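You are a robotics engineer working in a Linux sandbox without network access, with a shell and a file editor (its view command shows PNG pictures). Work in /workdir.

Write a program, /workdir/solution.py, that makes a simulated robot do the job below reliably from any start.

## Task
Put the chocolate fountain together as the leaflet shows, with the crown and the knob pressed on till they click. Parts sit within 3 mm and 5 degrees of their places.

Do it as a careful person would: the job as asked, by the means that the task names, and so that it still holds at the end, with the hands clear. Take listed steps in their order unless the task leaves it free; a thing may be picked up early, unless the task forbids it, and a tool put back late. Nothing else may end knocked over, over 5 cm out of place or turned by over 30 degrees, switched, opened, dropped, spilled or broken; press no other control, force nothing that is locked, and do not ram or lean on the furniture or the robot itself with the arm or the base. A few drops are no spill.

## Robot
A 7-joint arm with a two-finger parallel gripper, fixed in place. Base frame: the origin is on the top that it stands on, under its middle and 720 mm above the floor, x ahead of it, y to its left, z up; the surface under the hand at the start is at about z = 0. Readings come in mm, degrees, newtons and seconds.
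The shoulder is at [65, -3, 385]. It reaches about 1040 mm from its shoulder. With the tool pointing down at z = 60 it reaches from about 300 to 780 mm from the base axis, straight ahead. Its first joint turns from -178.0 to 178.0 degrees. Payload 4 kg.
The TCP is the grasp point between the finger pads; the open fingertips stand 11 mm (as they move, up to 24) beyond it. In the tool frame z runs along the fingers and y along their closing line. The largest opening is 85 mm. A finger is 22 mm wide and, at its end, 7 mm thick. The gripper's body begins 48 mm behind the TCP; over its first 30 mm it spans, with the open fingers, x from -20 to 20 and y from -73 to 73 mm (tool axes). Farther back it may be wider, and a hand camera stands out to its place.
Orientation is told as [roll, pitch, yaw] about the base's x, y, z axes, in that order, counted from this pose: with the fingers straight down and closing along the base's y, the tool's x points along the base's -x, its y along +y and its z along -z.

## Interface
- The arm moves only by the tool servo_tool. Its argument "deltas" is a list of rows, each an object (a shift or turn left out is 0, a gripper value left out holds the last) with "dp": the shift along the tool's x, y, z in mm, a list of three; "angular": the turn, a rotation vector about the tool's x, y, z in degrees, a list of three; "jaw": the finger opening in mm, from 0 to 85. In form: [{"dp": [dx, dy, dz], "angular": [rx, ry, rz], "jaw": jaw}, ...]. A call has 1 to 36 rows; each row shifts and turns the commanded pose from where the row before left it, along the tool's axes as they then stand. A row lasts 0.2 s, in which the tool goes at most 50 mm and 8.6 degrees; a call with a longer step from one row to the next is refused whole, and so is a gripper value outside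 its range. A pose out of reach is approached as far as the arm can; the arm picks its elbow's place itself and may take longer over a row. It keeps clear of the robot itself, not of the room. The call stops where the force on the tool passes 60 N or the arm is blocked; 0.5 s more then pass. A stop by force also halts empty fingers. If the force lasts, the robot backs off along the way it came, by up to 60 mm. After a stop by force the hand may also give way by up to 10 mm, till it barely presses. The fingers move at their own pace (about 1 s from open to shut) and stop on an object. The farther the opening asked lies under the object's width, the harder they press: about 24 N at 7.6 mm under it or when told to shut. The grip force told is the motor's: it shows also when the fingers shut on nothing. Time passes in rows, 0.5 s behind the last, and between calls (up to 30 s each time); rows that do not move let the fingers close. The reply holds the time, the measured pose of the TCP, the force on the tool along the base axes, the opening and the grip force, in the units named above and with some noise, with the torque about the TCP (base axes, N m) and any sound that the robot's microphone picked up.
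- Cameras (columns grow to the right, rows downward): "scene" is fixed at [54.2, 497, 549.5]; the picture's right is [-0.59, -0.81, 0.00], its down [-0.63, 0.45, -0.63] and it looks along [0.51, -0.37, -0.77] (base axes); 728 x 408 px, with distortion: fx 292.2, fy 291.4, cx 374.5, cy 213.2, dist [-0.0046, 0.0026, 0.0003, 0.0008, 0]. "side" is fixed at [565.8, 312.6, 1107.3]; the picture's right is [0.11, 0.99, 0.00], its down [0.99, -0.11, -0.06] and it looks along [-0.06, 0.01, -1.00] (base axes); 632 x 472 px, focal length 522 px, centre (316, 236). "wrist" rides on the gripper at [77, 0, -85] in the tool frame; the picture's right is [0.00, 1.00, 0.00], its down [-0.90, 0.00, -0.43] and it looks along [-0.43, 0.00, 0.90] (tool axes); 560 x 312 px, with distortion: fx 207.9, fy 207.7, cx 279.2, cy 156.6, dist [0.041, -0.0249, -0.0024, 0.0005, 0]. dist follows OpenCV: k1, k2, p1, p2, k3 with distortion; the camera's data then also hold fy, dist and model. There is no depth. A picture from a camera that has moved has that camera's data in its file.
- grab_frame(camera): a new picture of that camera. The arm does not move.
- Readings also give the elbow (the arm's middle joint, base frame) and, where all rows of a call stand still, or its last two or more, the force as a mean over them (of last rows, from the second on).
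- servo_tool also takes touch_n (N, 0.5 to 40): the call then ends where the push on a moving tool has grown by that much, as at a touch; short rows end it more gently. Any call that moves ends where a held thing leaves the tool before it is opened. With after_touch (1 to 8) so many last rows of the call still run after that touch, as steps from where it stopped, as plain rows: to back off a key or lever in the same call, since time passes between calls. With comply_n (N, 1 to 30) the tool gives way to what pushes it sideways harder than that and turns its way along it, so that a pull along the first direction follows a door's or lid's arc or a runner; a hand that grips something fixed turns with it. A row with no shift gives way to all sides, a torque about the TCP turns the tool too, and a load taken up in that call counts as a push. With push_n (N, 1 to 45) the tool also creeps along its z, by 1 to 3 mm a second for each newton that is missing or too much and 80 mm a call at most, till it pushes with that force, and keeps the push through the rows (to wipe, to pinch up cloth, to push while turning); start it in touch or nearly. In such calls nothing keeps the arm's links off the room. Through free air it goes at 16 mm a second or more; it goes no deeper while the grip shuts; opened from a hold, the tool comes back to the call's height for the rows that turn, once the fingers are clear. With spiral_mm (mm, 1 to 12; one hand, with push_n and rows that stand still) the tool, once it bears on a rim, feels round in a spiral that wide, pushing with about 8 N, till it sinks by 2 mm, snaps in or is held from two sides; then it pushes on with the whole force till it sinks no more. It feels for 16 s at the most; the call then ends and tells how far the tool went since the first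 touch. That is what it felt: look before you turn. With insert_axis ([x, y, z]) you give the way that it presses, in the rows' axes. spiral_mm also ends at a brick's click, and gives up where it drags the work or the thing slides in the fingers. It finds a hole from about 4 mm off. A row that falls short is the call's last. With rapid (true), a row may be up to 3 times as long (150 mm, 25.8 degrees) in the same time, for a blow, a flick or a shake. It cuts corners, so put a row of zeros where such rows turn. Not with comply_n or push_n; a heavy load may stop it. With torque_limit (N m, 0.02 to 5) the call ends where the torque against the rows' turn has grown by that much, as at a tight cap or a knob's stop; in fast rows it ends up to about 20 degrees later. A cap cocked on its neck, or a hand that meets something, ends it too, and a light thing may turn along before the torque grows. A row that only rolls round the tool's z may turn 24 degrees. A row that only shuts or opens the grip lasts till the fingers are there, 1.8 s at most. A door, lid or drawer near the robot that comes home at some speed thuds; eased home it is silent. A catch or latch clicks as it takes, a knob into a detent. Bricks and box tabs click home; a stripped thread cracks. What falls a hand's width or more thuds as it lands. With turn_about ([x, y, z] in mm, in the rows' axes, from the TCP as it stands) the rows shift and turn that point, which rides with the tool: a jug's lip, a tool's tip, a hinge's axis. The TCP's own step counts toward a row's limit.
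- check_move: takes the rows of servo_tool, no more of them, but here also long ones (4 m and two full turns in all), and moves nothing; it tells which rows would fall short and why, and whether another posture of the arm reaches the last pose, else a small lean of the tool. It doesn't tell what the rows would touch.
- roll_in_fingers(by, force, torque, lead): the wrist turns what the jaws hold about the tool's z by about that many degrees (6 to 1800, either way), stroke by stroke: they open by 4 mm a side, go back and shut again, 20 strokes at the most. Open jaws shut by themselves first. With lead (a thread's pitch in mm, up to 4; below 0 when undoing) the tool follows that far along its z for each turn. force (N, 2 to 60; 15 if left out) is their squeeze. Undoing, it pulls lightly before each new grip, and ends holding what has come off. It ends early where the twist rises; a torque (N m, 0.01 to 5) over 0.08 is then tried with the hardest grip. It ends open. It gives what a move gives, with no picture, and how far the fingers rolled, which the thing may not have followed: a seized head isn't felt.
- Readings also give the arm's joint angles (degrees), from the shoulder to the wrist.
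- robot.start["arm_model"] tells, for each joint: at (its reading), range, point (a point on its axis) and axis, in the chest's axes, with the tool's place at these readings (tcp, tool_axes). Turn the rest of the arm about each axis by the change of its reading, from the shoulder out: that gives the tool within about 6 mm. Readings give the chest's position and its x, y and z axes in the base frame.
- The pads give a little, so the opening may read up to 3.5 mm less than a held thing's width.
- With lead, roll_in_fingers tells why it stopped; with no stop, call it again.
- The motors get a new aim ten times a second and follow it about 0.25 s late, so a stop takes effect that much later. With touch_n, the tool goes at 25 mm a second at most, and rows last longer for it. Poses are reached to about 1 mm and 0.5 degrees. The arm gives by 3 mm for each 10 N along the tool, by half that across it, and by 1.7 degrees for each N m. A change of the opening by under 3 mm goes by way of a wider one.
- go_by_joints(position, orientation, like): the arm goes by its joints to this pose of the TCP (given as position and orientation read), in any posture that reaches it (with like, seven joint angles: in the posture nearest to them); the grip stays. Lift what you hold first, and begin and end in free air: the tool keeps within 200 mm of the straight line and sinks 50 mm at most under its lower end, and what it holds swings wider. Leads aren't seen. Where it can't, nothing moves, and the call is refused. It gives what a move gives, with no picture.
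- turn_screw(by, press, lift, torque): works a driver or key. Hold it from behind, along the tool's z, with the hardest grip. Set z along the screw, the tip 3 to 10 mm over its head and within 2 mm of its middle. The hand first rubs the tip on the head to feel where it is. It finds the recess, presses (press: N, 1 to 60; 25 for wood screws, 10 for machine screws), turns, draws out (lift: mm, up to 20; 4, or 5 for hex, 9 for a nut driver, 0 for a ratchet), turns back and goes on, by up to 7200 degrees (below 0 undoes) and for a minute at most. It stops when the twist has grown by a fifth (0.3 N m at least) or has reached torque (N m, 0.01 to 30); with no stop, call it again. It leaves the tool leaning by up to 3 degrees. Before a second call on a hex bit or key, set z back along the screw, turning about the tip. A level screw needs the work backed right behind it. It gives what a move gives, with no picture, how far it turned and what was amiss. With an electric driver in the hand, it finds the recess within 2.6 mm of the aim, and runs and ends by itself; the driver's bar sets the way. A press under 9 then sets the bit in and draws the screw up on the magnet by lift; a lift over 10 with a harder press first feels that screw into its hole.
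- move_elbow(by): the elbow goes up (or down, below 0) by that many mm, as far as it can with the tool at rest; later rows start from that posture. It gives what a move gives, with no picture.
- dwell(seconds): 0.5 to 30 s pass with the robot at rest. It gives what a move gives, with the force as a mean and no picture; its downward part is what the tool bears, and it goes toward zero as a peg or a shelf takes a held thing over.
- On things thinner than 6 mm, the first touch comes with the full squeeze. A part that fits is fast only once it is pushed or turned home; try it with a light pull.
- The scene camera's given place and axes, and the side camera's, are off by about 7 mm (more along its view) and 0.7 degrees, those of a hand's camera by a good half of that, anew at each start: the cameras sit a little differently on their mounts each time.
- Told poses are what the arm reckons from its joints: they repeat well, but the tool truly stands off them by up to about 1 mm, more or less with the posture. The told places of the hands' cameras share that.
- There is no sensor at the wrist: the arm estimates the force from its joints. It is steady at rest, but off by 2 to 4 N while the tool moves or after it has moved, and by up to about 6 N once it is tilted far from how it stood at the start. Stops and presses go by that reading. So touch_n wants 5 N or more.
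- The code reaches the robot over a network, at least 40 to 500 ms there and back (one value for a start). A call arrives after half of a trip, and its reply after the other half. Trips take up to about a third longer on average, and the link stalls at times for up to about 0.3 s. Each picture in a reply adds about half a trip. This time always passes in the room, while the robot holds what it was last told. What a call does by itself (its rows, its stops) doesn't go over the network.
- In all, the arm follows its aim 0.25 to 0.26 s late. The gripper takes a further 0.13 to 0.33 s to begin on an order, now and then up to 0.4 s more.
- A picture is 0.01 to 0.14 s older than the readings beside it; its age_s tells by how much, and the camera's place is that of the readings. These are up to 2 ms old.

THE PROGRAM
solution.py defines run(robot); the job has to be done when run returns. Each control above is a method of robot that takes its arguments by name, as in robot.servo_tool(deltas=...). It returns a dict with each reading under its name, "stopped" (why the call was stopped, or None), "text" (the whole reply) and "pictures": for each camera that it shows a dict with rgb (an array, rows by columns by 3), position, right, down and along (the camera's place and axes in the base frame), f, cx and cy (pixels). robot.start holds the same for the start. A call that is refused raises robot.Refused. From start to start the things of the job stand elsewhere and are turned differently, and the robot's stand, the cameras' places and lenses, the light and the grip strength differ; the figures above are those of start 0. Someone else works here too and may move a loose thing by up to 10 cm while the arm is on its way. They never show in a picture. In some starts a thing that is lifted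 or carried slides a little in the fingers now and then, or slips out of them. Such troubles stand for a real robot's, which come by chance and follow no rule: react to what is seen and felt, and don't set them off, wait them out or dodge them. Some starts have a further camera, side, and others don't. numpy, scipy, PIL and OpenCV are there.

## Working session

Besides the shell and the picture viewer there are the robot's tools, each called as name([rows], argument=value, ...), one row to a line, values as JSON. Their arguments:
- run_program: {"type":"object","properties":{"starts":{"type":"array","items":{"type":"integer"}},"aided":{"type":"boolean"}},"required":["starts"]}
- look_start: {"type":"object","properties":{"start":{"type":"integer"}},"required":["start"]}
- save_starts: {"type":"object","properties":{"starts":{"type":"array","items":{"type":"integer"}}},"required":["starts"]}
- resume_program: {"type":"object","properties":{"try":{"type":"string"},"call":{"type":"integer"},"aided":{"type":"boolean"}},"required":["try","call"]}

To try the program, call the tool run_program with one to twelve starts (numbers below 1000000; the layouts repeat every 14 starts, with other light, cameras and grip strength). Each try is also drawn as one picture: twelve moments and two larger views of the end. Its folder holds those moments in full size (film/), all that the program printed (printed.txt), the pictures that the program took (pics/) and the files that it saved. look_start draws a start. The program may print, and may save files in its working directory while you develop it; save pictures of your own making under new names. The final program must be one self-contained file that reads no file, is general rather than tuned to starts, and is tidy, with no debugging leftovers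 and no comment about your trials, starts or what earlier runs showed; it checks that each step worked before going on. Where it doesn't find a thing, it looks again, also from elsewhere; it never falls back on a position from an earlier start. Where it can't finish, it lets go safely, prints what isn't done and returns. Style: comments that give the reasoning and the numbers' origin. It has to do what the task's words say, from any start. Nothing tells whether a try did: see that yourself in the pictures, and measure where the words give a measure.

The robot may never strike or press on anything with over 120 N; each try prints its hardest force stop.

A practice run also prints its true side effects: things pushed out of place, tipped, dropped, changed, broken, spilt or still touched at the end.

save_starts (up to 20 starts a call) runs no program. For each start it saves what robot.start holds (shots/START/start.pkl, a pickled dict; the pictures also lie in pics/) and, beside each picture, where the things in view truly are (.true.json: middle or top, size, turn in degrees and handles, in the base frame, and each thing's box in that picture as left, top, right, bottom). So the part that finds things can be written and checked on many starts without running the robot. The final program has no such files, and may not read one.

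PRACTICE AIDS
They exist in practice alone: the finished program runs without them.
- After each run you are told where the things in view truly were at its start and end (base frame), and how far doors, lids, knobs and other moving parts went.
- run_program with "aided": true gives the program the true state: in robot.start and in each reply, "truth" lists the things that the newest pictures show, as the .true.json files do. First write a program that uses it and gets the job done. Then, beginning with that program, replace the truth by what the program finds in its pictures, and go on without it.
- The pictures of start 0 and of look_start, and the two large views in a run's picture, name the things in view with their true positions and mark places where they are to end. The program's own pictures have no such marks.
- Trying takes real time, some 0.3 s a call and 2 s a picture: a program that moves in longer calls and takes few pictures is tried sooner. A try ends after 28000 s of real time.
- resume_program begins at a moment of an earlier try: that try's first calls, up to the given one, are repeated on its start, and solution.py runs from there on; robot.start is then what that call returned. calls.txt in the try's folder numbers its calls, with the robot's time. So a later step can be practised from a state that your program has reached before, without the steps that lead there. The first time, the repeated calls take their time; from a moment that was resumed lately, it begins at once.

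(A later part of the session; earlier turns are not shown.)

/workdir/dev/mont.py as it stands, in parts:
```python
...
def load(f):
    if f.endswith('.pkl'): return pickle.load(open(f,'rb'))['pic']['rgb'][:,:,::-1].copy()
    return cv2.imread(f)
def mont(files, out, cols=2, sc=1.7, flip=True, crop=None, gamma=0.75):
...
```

```bash
cd /workdir; ls; ls dev runs; cat dev/lib2.py; cat dev/geo.py; cat dev/mont.py
```

```text
dev
pics
runs
shots
solution.py
start0
v
dev:
geo.py
lib.py
lib2.py
mont.py

runs:
002_start4
003_start7
004_start7
005_start0
006_start0
007_start0
008_start1
008_start2
008_start3
009_start10
009_start11
009_start12
009_start13
009_start17
009_start2
009_start4
009_start5
009_start6
009_start7
009_start8
009_start9
import numpy as np, cv2, pickle, time
from scipy.spatial.transform import Rotation as Rot
R0 = np.diag([-1.0, 1.0, -1.0])
def rmat(rpy): return Rot.from_euler('xyz', rpy, degrees=True).as_matrix() @ R0
def hand(az, lean=0): return Rot.from_euler('yz', [-lean, az], degrees=True).as_matrix() @ np.diag([1., -1, -1])
def tip(w): return 24 - 57 * (1 - np.sqrt(1 - ((w / 2 - 6) / 57) ** 2))
class Arm:
    def __init__(s, robot):
        s.r = robot; s.last = robot.start; s.cp = s.p; s.cR = s.R; s.k = 0
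    @property
    def p(s): return np.array(s.last['position'], float)
    @property
    def R(s): return rmat(s.last['orientation'])
    def rows(s, p, R, step=40, astep=8):
        rv = Rot.from_matrix(s.cR.T @ R).as_rotvec(degrees=True)
        n = int(max(1, np.ceil(np.linalg.norm(p - s.cp) / step), np.ceil(np.linalg.norm(rv) / astep)))
        out = []; Rc = s.cR
        for i in range(n):
            out.append({'dp': (Rc.T @ (p - s.cp) / n).tolist(), 'angular': (rv / n).tolist()}); Rc = Rc @ Rot.from_rotvec(rv / n, degrees=True).as_matrix()
        return out
    def go(s, p=None, R=None, step=30, jaw=None, tag='', **kw):
        R = s.cR if R is None else R; p = s.cp if p is None else np.array(p, float)
        rows = s.rows(p, R, step=step)
        if jaw is not None: rows[0]['jaw'] = jaw
        for i in range(0, len(rows), 36):
            s.last = s.r.servo_tool(deltas=rows[i:i + 36], **kw)
            if s.last['stopped']: break
        p0 = s.cp; s.cp, s.cR = p, R
        if s.last['stopped'] and np.linalg.norm(p - p0) > 0:
            d = (p - p0) / np.linalg.norm(p - p0); s.cp = p0 + d * ((s.p - p0) @ d)
        s.show(tag)
        return s.last
    def grip(s, w): s.last = s.r.servo_tool(deltas=[{'jaw': w}]); s.show(f'grip{w}')
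    def show(s, tag=''):
        l = s.last; s.k += 1
        extra = {k: v for k, v in l.items() if k not in ('stopped', 'text', 'time_s', 'position', 'orientation', 'contact_force', 'torque', 'width', 'gripper_force', 'joint angles', 'elbow', "joints allow a turn about the tool's z of", 'chest position', 'chest axes', 'truth', 'pictures')}
        print(f"{tag:8s} t{l['time_s']:.0f} p{l['position']} err{(s.p - s.cp).round(1)} {np.round(Rot.from_matrix(s.R @ s.cR.T).as_rotvec(degrees=True), 1)} F{l['contact_force']} w{l['width']} g{l['gripper_force']}", (l['stopped'] or '')[:40], {k: v for k, v in extra.items() if not k.startswith('stopped')} or '')
        if l.get('truth'): s.truth = {t['name']: t for t in l['truth']}
        if getattr(s, 'watch', None): s.tell(s.watch)
    def snap(s, name, cam='wrist'):
        r = s.r.grab_frame(camera=cam); pic = r['pictures'][cam]
        pickle.dump({'pic': pic, 'p': s.p, 'R': s.R, 'truth': r.get('truth'), 'w': s.last['width']}, open(name + '.pkl', 'wb'))
        s.truth = {t['name']: t for t in r.get('truth') or []}
        return pic
    def tell(s, n):
        t = s.truth.get(n); print('   TRUE', n, t and (t['centre'], t['yaw'], t['tilt'], t['foot_top_z']))
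import numpy as np, cv2, pickle, glob
from scipy.spatial.transform import Rotation as Rot
from scipy.optimize import least_squares
class View:
    def __init__(s, f):
        d = pickle.load(open(f, 'rb')); s.d = d; p = d['pic']; s.name = f.split('/')[-1][:-4]
        s.rgb = p['rgb']; s.c0 = np.array(p['position'], float)
        M = np.array([p['right'], p['down'], p['along']], float).T
        u, _, vt = np.linalg.svd(M); s.M0 = u @ vt
        s.K = np.array([[p['f'], 0, p['cx']], [0, p.get('fy', p['f']), p['cy']], [0, 0, 1.]]); s.dist = np.array(p.get('dist', np.zeros(5)), float)
        s.set(np.zeros(6))
    def set(s, e):
        s.c = s.c0 + s.M0 @ e[:3]; s.M = s.M0 @ Rot.from_rotvec(e[3:], degrees=True).as_matrix()
    def proj(s, P):
        q = (np.asarray(P, float) - s.c) @ s.M
        x, y = q[..., 0] / q[..., 2], q[..., 1] / q[..., 2]; r2 = x * x + y * y
        k1, k2, p1, p2, k3 = s.dist; g = 1 + r2 * (k1 + r2 * (k2 + r2 * k3))
        xd = x * g + 2 * p1 * x * y + p2 * (r2 + 2 * x * x); yd = y * g + p1 * (r2 + 2 * y * y) + 2 * p2 * x * y
        return np.stack([s.K[0, 0] * xd + s.K[0, 2], s.K[1, 1] * yd + s.K[1, 2]], -1)
    def norm(s, uv):
        return cv2.undistortPointsIter(np.asarray(uv, float).reshape(-1, 1, 2), s.K, s.dist, None, None, (3, 50, 1e-9)).reshape(-1, 2)
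    def ray(s, uv):
        n = s.norm(uv); return np.c_[n, np.ones(len(n))] @ s.M.T
    def plane(s, uv, z):
        r = s.ray(uv); return s.c + r * ((z - s.c[2]) / r[:, 2])[:, None]
def sift_calib(V, verbose=True):
    sift = cv2.SIFT_create(contrastThreshold=0.01, enable_precise_upscale=True)
    F = []
    for v in V:
        g = cv2.cvtColor(v.rgb, cv2.COLOR_RGB2GRAY)
        k, d = sift.detectAndCompute(g, None); uv = np.array([a.pt for a in k])
        ok = (np.abs(uv[:, 0] - 280) < 230) & (np.array([a.size for a in k]) < 8)
        F.append((uv[ok], d[ok]))
    bf = cv2.BFMatcher(); pairs = []
    def epi(a, b, na, nb):
        ra = np.c_[na, np.ones(len(na))] @ a.M.T; rb = np.c_[nb, np.ones(len(nb))] @ b.M.T
        t = b.c - a.c; l1 = np.cross(t, ra) @ b.M; l2 = np.cross(t, rb) @ a.M
        return 208 * np.sum(np.cross(t, ra) * rb, 1) / np.sqrt((l1[:, :2] ** 2).sum(1) + (l2[:, :2] ** 2).sum(1))
    for i in range(len(V)):
        for j in range(i):
            if np.linalg.norm(V[i].c - V[j].c) < 20: continue
            m = [a for a, b in bf.knnMatch(F[i][1], F[j][1], k=2) if a.distance < 0.7 * b.distance]
            if len(m) < 5: continue
            ua = F[i][0][[a.queryIdx for a in m]]; ub = F[j][0][[a.trainIdx for a in m]]
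            na, nb = V[i].norm(ua), V[j].norm(ub)
            ok = (np.abs(epi(V[i], V[j], na, nb)) < 6) & (np.linalg.norm(ua - ub, axis=1) > 3)
            if ok.sum() >= 4: pairs.append((i, j, na[ok], nb[ok]))
    def res(e):
        for v in V: v.set(e)
        return np.concatenate([epi(V[i], V[j], a, b) for i, j, a, b in pairs])
    r = least_squares(res, np.zeros(6), loss='cauchy', f_scale=0.4)
    f = res(r.x)
    if verbose: print('n', len(f), 'med', np.median(np.abs(f)), 'e', r.x.round(2), 'sd', (np.sqrt(np.diag(np.linalg.inv(r.jac.T @ r.jac))) * 0.4).round(2))
    return r.x
def profile(v, xy, rmax, z0, z1, s=6, gamma=0.8):
    d = np.array(xy) - v.c[:2]; D = np.linalg.norm(d); d /= D; t = np.array([d[1], -d[0]])
    r, z = np.meshgrid(np.arange(-rmax, rmax, 1 / s), np.arange(z1, z0, -1 / s))
    sn = r / D; cs = np.sqrt(1 - sn ** 2)
    P = np.zeros(r.shape + (3,)); P[..., :2] = xy + (r * cs)[..., None] * t - (r * sn)[..., None] * d; P[..., 2] = z
    uv = v.proj(P).astype(np.float32)
    im = cv2.remap(v.rgb[:, :, ::-1], uv[..., 0], uv[..., 1], cv2.INTER_CUBIC)
    im = (255 * (im / 255.) ** gamma).astype(np.uint8)
    ov = im.copy()
    for zz in range(int(np.ceil(z0 / 10)) * 10, int(z1) + 1, 10):
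        y = int((z1 - zz) * s); cv2.line(ov, (0, y), (im.shape[1], y), (0, 255, 255), 1); cv2.putText(im, str(zz), (0, y - 2), 0, 0.4, (0, 0, 255), 1)
    for rr in range(-int(rmax // 10) * 10, int(rmax), 10):
        x = int((rr + rmax) * s); cv2.line(ov, (x, 0), (x, im.shape[0]), (0, 255, 255), 1); cv2.putText(im, str(rr), (x, 10), 0, 0.4, (0, 0, 255), 1)
    return cv2.addWeighted(im, 0.75, ov, 0.25, 0)
def ortho(v, xy, z, half, s=4):
    x, y = np.meshgrid(np.arange(-half, half, 1 / s), np.arange(-half, half, 1 / s), indexing='ij')
    uv = v.proj(np.stack([xy[0] + x, xy[1] + y, z + 0 * x], -1)).astype(np.float32)
    return cv2.remap(v.rgb[:, :, ::-1], uv[..., 0], uv[..., 1], cv2.INTER_CUBIC)
def hcat(ims):
    h = max(i.shape[0] for i in ims); return np.hstack([np.pad(i, ((0, h - i.shape[0]), (0, 4), (0, 0))) for i in ims])
def vcat(ims):
    w = max(i.shape[1] for i in ims); return np.vstack([np.pad(i, ((0, 4), (0, w - i.shape[1]), (0, 0))) for i in ims])
def views0():
    V = {v.name: v for v in [View(f) for f in glob.glob('runs/005_start0/*.pkl') + glob.glob('runs/006_start0/w_*.pkl')]}
    for v in V.values(): v.set(np.array([1.0, -2.42, 1.8, -0.14, 0.33, 0.01]))
    return V
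import sys, pickle, cv2, numpy as np
def load(f):
    if f.endswith('.pkl'): return pickle.load(open(f,'rb'))['pic']['rgb'][:,:,::-1].copy()
    return cv2.imread(f)
def mont(files, out, cols=2, sc=1.7, flip=True, crop=None, gamma=0.75):
    ims=[]
    for f in files:
        im=load(f)
        if crop: im=im[crop[1]:crop[3],crop[0]:crop[2]]
        if flip: im=im[::-1,::-1]
        im=(255*(im/255.)**gamma).astype(np.uint8)
        im=cv2.resize(im,None,fx=sc,fy=sc,interpolation=cv2.INTER_CUBIC)
        cv2.putText(im,f.split('/')[-1][:-4],(5,20),0,0.6,(0,255,255),2); ims.append(im)
    while len(ims)%cols: ims.append(np.zeros_like(ims[0]))
    cv2.imwrite(out,np.vstack([np.hstack(ims[i:i+cols]) for i in range(0,len(ims),cols)]))
```

```bash
cd /workdir; cat solution.py; cat runs/007_start0/solution.py; ls runs/009_start2 runs/009_start2/pics | head -60
```

```text
import numpy as np, cv2, pickle, time
from scipy.spatial.transform import Rotation as Rot
R0 = np.diag([-1.0, 1.0, -1.0])
def rmat(rpy): return Rot.from_euler('xyz', rpy, degrees=True).as_matrix() @ R0
def hand(az, lean=0): return Rot.from_euler('yz', [-lean, az], degrees=True).as_matrix() @ np.diag([1., -1, -1])
def tip(w): return 24 - 57 * (1 - np.sqrt(1 - ((w / 2 - 6) / 57) ** 2))
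class Arm:
    def __init__(s, robot):
        s.r = robot; s.last = robot.start; s.cp = s.p; s.cR = s.R; s.k = 0
    @property
    def p(s): return np.array(s.last['position'], float)
    @property
    def R(s): return rmat(s.last['orientation'])
    def rows(s, p, R, step=40, astep=8):
        rv = Rot.from_matrix(s.cR.T @ R).as_rotvec(degrees=True)
        n = int(max(1, np.ceil(np.linalg.norm(p - s.cp) / step), np.ceil(np.linalg.norm(rv) / astep)))
        out = []; Rc = s.cR
        for i in range(n):
            out.append({'dp': (Rc.T @ (p - s.cp) / n).tolist(), 'angular': (rv / n).tolist()}); Rc = Rc @ Rot.from_rotvec(rv / n, degrees=True).as_matrix()
        return out
    def go(s, p=None, R=None, step=30, jaw=None, tag='', **kw):
        R = s.cR if R is None else R; p = s.cp if p is None else np.array(p, float)
        rows = s.rows(p, R, step=step)
        if jaw is not None: rows[0]['jaw'] = jaw
        for i in range(0, len(rows), 36):
            s.last = s.r.servo_tool(deltas=rows[i:i + 36], **kw)
            if s.last['stopped']: break
        p0 = s.cp; s.cp, s.cR = p, R
        if s.last['stopped'] and np.linalg.norm(p - p0) > 0:
            d = (p - p0) / np.linalg.norm(p - p0); s.cp = p0 + d * ((s.p - p0) @ d)
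        s.show(tag)
        return s.last
    def grip(s, w): s.last = s.r.servo_tool(deltas=[{'jaw': w}]); s.show(f'grip{w}')
    def show(s, tag=''):
        l = s.last; s.k += 1
        extra = {k: v for k, v in l.items() if k not in ('stopped', 'text', 'time_s', 'position', 'orientation', 'contact_force', 'torque', 'width', 'gripper_force', 'joint angles', 'elbow', "joints allow a turn about the tool's z of", 'chest position', 'chest axes', 'truth', 'pictures')}
        print(f"{tag:8s} t{l['time_s']:.0f} p{l['position']} err{(s.p - s.cp).round(1)} {np.round(Rot.from_matrix(s.R @ s.cR.T).as_rotvec(degrees=True), 1)} F{l['contact_force']} w{l['width']} g{l['gripper_force']}", (l['stopped'] or '')[:40], {k: v for k, v in extra.items() if not k.startswith('stopped')} or '')
        if l.get('truth'): s.truth = {t['name']: t for t in l['truth']}
        if getattr(s, 'watch', None): s.tell(s.watch)
    def snap(s, name, cam='wrist'):
        r = s.r.grab_frame(camera=cam); pic = r['pictures'][cam]
        pickle.dump({'pic': pic, 'p': s.p, 'R': s.R, 'truth': r.get('truth'), 'w': s.last['width']}, open(name + '.pkl', 'wb'))
        s.truth = {t['name']: t for t in r.get('truth') or []}
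        return pic
    def tell(s, n):
        t = s.truth.get(n); print('   TRUE', n, t and (t['centre'], t['yaw'], t['tilt'], t['foot_top_z']))
def run(robot):
    a = Arm(robot); print(time.time())
    def pose(tgt, az, lean, d):
        R = hand(az, lean); return np.array(tgt, float) - R @ (np.array([77, 0, -84.]) + d * np.array([-0.43, 0, 0.9])), R
    a.go([a.cp[0], a.cp[1], 380])
    p, R = pose((440, 60, 20), 0, 10, 400)
    a.last = robot.go_by_joints(position=p.tolist(), orientation=Rot.from_matrix(R @ R0).as_euler('xyz', degrees=True).tolist(), like=[10, 25, 0, 100, 0, 45, 0]); a.cp, a.cR = p, R; a.show('home'); print(a.last['joint angles'])
    a.go(jaw=85); a.snap('v0')
    for k, v in enumerate([((440, 60, 20), 90, 0, 350), ((400, 360, 40), -45, 0, 300), ((400, 360, 40), 45, 0, 300), ((410, 650, 20), 60, 30, 330), ((410, 650, 20), 130, 25, 330), ((400, 360, 40), 135, 0, 300)]):
        a.go(*pose(*v)); print(a.last['joint angles']); a.snap(f'v{k + 1}')
    b = np.array(a.truth['chocolate fountain base']['centre']); b[2] = 50
    for k, v in enumerate([(b, 135, 20, 210), (b, 45, -20, 210), (b, -45, 0, 200), (b, 45, 25, 200)]):
        a.go(*pose(*v)); print(a.last['joint angles']); a.snap(f'v{k + 7}')
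    print(time.time())
import numpy as np, cv2, pickle, time
from scipy.spatial.transform import Rotation as Rot
R0 = np.diag([-1.0, 1.0, -1.0])
def rmat(rpy): return Rot.from_euler('xyz', rpy, degrees=True).as_matrix() @ R0
def hand(az, lean=0): return Rot.from_euler('yz', [-lean, az], degrees=True).as_matrix() @ np.diag([1., -1, -1])
def tip(w): return 24 - 57 * (1 - np.sqrt(1 - ((w / 2 - 6) / 57) ** 2))
class Arm:
    def __init__(s, robot):
        s.r = robot; s.last = robot.start; s.cp = s.p; s.cR = s.R; s.k = 0
    @property
    def p(s): return np.array(s.last['position'], float)
    @property
    def R(s): return rmat(s.last['orientation'])
    def rows(s, p, R, step=40, astep=8):
        rv = Rot.from_matrix(s.cR.T @ R).as_rotvec(degrees=True)
        n = int(max(1, np.ceil(np.linalg.norm(p - s.cp) / step), np.ceil(np.linalg.norm(rv) / astep)))
        out = []; Rc = s.cR
        for i in range(n):
            out.append({'dp': (Rc.T @ (p - s.cp) / n).tolist(), 'angular': (rv / n).tolist()}); Rc = Rc @ Rot.from_rotvec(rv / n, degrees=True).as_matrix()
        return out
    def go(s, p=None, R=None, step=30, jaw=None, tag='', **kw):
        R = s.cR if R is None else R; p = s.cp if p is None else np.array(p, float)
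        rows = s.rows(p, R, step=step)
        if jaw is not None: rows[0]['jaw'] = jaw
        for i in range(0, len(rows), 36):
            s.last = s.r.servo_tool(deltas=rows[i:i + 36], **kw)
            if s.last['stopped']: break
        s.cp, s.cR = p, R
        s.show(tag)
        if s.last['stopped'] or np.linalg.norm(s.p - p) > 3 or 'push_n' in kw: s.cp, s.cR = s.p, s.R
        return s.last
    def grip(s, w): s.last = s.r.servo_tool(deltas=[{'jaw': w}]); s.show(f'grip{w}')
    def show(s, tag=''):
        l = s.last; s.k += 1
        extra = {k: v for k, v in l.items() if k not in ('stopped', 'text', 'time_s', 'position', 'orientation', 'contact_force', 'torque', 'width', 'gripper_force', 'joint angles', 'elbow', "joints allow a turn about the tool's z of", 'chest position', 'chest axes', 'truth', 'pictures')}
        print(f"{tag:8s} t{l['time_s']:.0f} p{l['position']} err{(s.p - s.cp).round(1)} {np.round(Rot.from_matrix(s.R @ s.cR.T).as_rotvec(degrees=True), 1)} F{l['contact_force']} w{l['width']} g{l['gripper_force']} q{np.round(l['joint angles']).astype(int)}", l['stopped'] or '', extra or '')
    def snap(s, name, cam='wrist'):
        r = s.r.grab_frame(camera=cam); pic = r['pictures'][cam]
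        pickle.dump({'pic': pic, 'p': s.p, 'R': s.R, 'truth': r.get('truth'), 'w': s.last['width']}, open(name + '.pkl', 'wb'))
        s.truth = {t['name']: t for t in r.get('truth') or []}
        return pic
    def tell(s, n):
        t = s.truth.get(n); print('   TRUE', n, t and (t['centre'], t['yaw'], t['tilt'], t['foot_top_z']))
def run(robot):
    a = Arm(robot)
    T = {t['name']: t for t in robot.start['truth']}
    b = np.array(T['chocolate fountain base']['centre'], float); byaw = T['chocolate fountain base']['yaw'] - 90
    u = np.array([np.cos(np.radians(byaw)), np.sin(np.radians(byaw)), 0])
    S = b - 32 * u; S[2] = 0; K = S + 110 * u
    Z = np.array([0, 0, 1.])
    def find(n):
        T.update(a.truth); c = np.array(T[n]['centre'], float); c[2] = 0; return c
    def job(n, key, w, wopen, ztip, R1, R2, dest, dz, zsafe, pre, gx=0, push=None, short=0):
        g = np.array([gx, 0, tip(w)])
        def tcp(c, R): return c - R @ g
        c = find(n)
        a.go([a.cp[0], a.cp[1], max(a.cp[2], zsafe)]); p = tcp(c + Z * (ztip + 60), R1)
        a.go([p[0], p[1], zsafe], R1, jaw=wopen)
        for i in range(3):
            a.go(tcp(c + Z * (ztip + 50), R1)); a.snap(key + '_pre')
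            c2 = find(n)
            if np.linalg.norm(c2 - c) < 1.5: break
            c = c2; print('moved')
        a.go(tcp(c + Z * ztip, R1), step=5, touch_n=8, tag='down')
        a.snap(key + '_at'); a.tell(n)
        a.grip(0); a.snap(key + '_shut'); a.tell(n)
        a.go(a.cp + Z * 25, step=5, tag='lift'); a.go([a.cp[0], a.cp[1], zsafe], tag='lift'); a.snap(key + '_up'); a.tell(n)
        p = tcp(dest + Z * (ztip + dz), R2)
        a.go([p[0], p[1], zsafe], R2, step=20, tag='carry')
        a.go(p + Z * pre, step=20); a.snap(key + '_over'); a.tell(n)
        a.go(p + Z * (short - 3), step=4, touch_n=8, tag='insert'); print('   short by', a.p[2] - p[2]); a.snap(key + '_in'); a.tell(n)
        if push:
            for f in push:
                a.go(p - Z * 15, step=1, touch_n=f, tag=f'push{f}'); print('   short by', a.p[2] - p[2])
            a.go(a.p + Z * 2)
        a.grip(wopen); a.snap(key + '_open'); a.tell(n)
        a.go(a.cp - a.cR[:, 2] * 50, step=10); a.go([a.cp[0], a.cp[1], max(zsafe, a.cp[2])]); a.snap(key + '_done'); a.tell(n)
    a.go([400, 300, 300], hand(90)); a.snap('s0')
    job('fountain basin', 'basin', 24, 40, 12.5, hand(45), hand(45), S, 52, 200, 30)
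    turn = byaw - (T['fountain auger']['yaw'] - 90)
    job('fountain auger', 'auger', 10, 30, 152, hand(45), hand(45 + turn), S, 62, 320, 20)
    job('fountain tower', 'tower', 34, 50, 150, hand(45), hand(45 + turn), S, 54, 430, 185)
    job('largest fountain tier', 't0', 57, 75, 25.5, hand(155, 45), hand(100, 45), S, 90, 300, 135, gx=-7, short=12)
    job('large fountain tier', 't1', 52, 70, 25.5, hand(90, 45), hand(100, 45), S, 118, 300, 107, gx=-7)
    job('small fountain tier', 't2', 47, 65, 25.5, hand(120, 45), hand(100, 45), S, 146, 300, 79, gx=-7)
    job('smallest fountain tier', 't3', 42, 60, 25.5, hand(120, 45), hand(100, 45), S, 174, 300, 51, gx=-7)
    job('fountain crown', 'crown', 54, 70, 20, hand(20), hand(20), S, 208, 300, 30, push=[15, 22, 30])
    job('control knob', 'knob', 26, 45, 14, hand(0), hand(byaw), K, 21, 300, 20, push=[15, 22, 30])
runs/009_start2:
calls.txt
film
film.png
pics
printed.txt
solution.py
v0.pkl
v1.pkl
v10.pkl
v2.pkl
v3.pkl
v4.pkl
v5.pkl
v6.pkl
v7.pkl
v8.pkl
v9.pkl

runs/009_start2/pics:
000_scene.json
000_scene.png
000_side.json
000_side.png
000_wrist.json
000_wrist.png
005_wrist.json
005_wrist.png
007_wrist.json
007_wrist.png
010_wrist.json
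010_wrist.png
012_wrist.json
012_wrist.png
015_wrist.json
015_wrist.png
017_wrist.json
017_wrist.png
020_wrist.json
020_wrist.png
022_wrist.json
022_wrist.png
025_wrist.json
025_wrist.png
027_wrist.json
027_wrist.png
030_wrist.json
030_wrist.png
```

```bash
cd /workdir; python3 -c "
import sys; sys.path.insert(0,'dev')
from mont import mont
mont([f'runs/009_start2/v{i}.pkl' for i in range(11)],'v/a.png',cols=3,sc=1.15,flip=True,gamma=0.9)
mont([f'runs/009_start{s}/v{i}.pkl' for s in (4,5,6,7,8,9) for i in (0,4)],'v/b.png',cols=3,sc=1.15,flip=True,gamma=1.0)
"; python3 -c "
import pickle
d=pickle.load(open('/workdir/runs/009_start2/v0.pkl','rb'))
print({k:v for k,v in d['pic'].items() if k!='rgb'})
for t in d['truth']: print(t)
"
```

```text
{'position': array([547.1,  59.6, 404.5]), 'right': array([-0.0013, -1.    ,  0.0012]), 'down': array([-0.9641,  0.0015,  0.2659]), 'along': array([-2.659e-01, -8.000e-04, -9.641e-01]), 'f': 207.9, 'cx': 279.2, 'cy': 156.6, 'fy': 207.7, 'dist': array([ 0.041 , -0.0249, -0.0024,  0.0005,  0.    ]), 'model': 'radial', 'age_s': 0.03}
{'name': 'chocolate fountain base', 'centre': [420.0, 346.0, 43.0], 'size': [148.0, 212.0, 85.0], 'yaw': 71.0, 'tilt': 0, 'foot_top_z': [0.0, 85.0]}
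{'name': 'fountain basin', 'centre': [369.0, 53.0, 27.0], 'size': [173.0, 173.0, 36.0], 'yaw': 93.0, 'tilt': 0, 'foot_top_z': [9.0, 45.0]}
{'name': 'fountain auger', 'centre': [514.0, 38.0, 92.0], 'size': [24.0, 24.0, 166.0], 'yaw': 93.0, 'tilt': 0, 'foot_top_z': [9.0, 175.0]}
{'name': 'fountain tower', 'centre': [518.0, -32.0, 92.0], 'size': [54.0, 54.0, 165.0], 'yaw': 93.0, 'tilt': 0, 'foot_top_z': [9.0, 174.0]}
{'name': 'largest fountain tier', 'centre': [327.0, 602.0, 22.0], 'size': [124.0, 124.0, 25.0], 'yaw': 84.0, 'tilt': 0, 'foot_top_z': [9.0, 34.0]}
{'name': 'large fountain tier', 'centre': [484.0, 714.0, 22.0], 'size': [106.0, 106.0, 25.0], 'yaw': 84.0, 'tilt': 0, 'foot_top_z': [9.0, 34.0]}
{'name': 'small fountain tier', 'centre': [470.0, 577.0, 22.0], 'size': [88.0, 88.0, 25.0], 'yaw': 84.0, 'tilt': 0, 'foot_top_z': [9.0, 34.0]}
{'name': 'smallest fountain tier', 'centre': [336.0, 741.0, 22.0], 'size': [70.0, 70.0, 25.0], 'yaw': 84.0, 'tilt': 0, 'foot_top_z': [9.0, 34.0]}
{'name': 'fountain crown', 'centre': [511.0, 103.0, 21.0], 'size': [54.0, 54.0, 24.0], 'yaw': 93.0, 'tilt': 0, 'foot_top_z': [9.0, 33.0]}
{'name': 'control knob', 'centre': [508.0, 170.0, 19.0], 'size': [26.0, 26.0, 19.0], 'yaw': 93.0, 'tilt': 0, 'foot_top_z': [9.0, 28.0]}
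{'name': 'blue drying board', 'centre': [413.0, 56.0, 12.0], 'size': [260.0, 280.0, 23.0], 'yaw': 93.0, 'tilt': 0, 'foot_top_z': [0.0, 23.0]}
```

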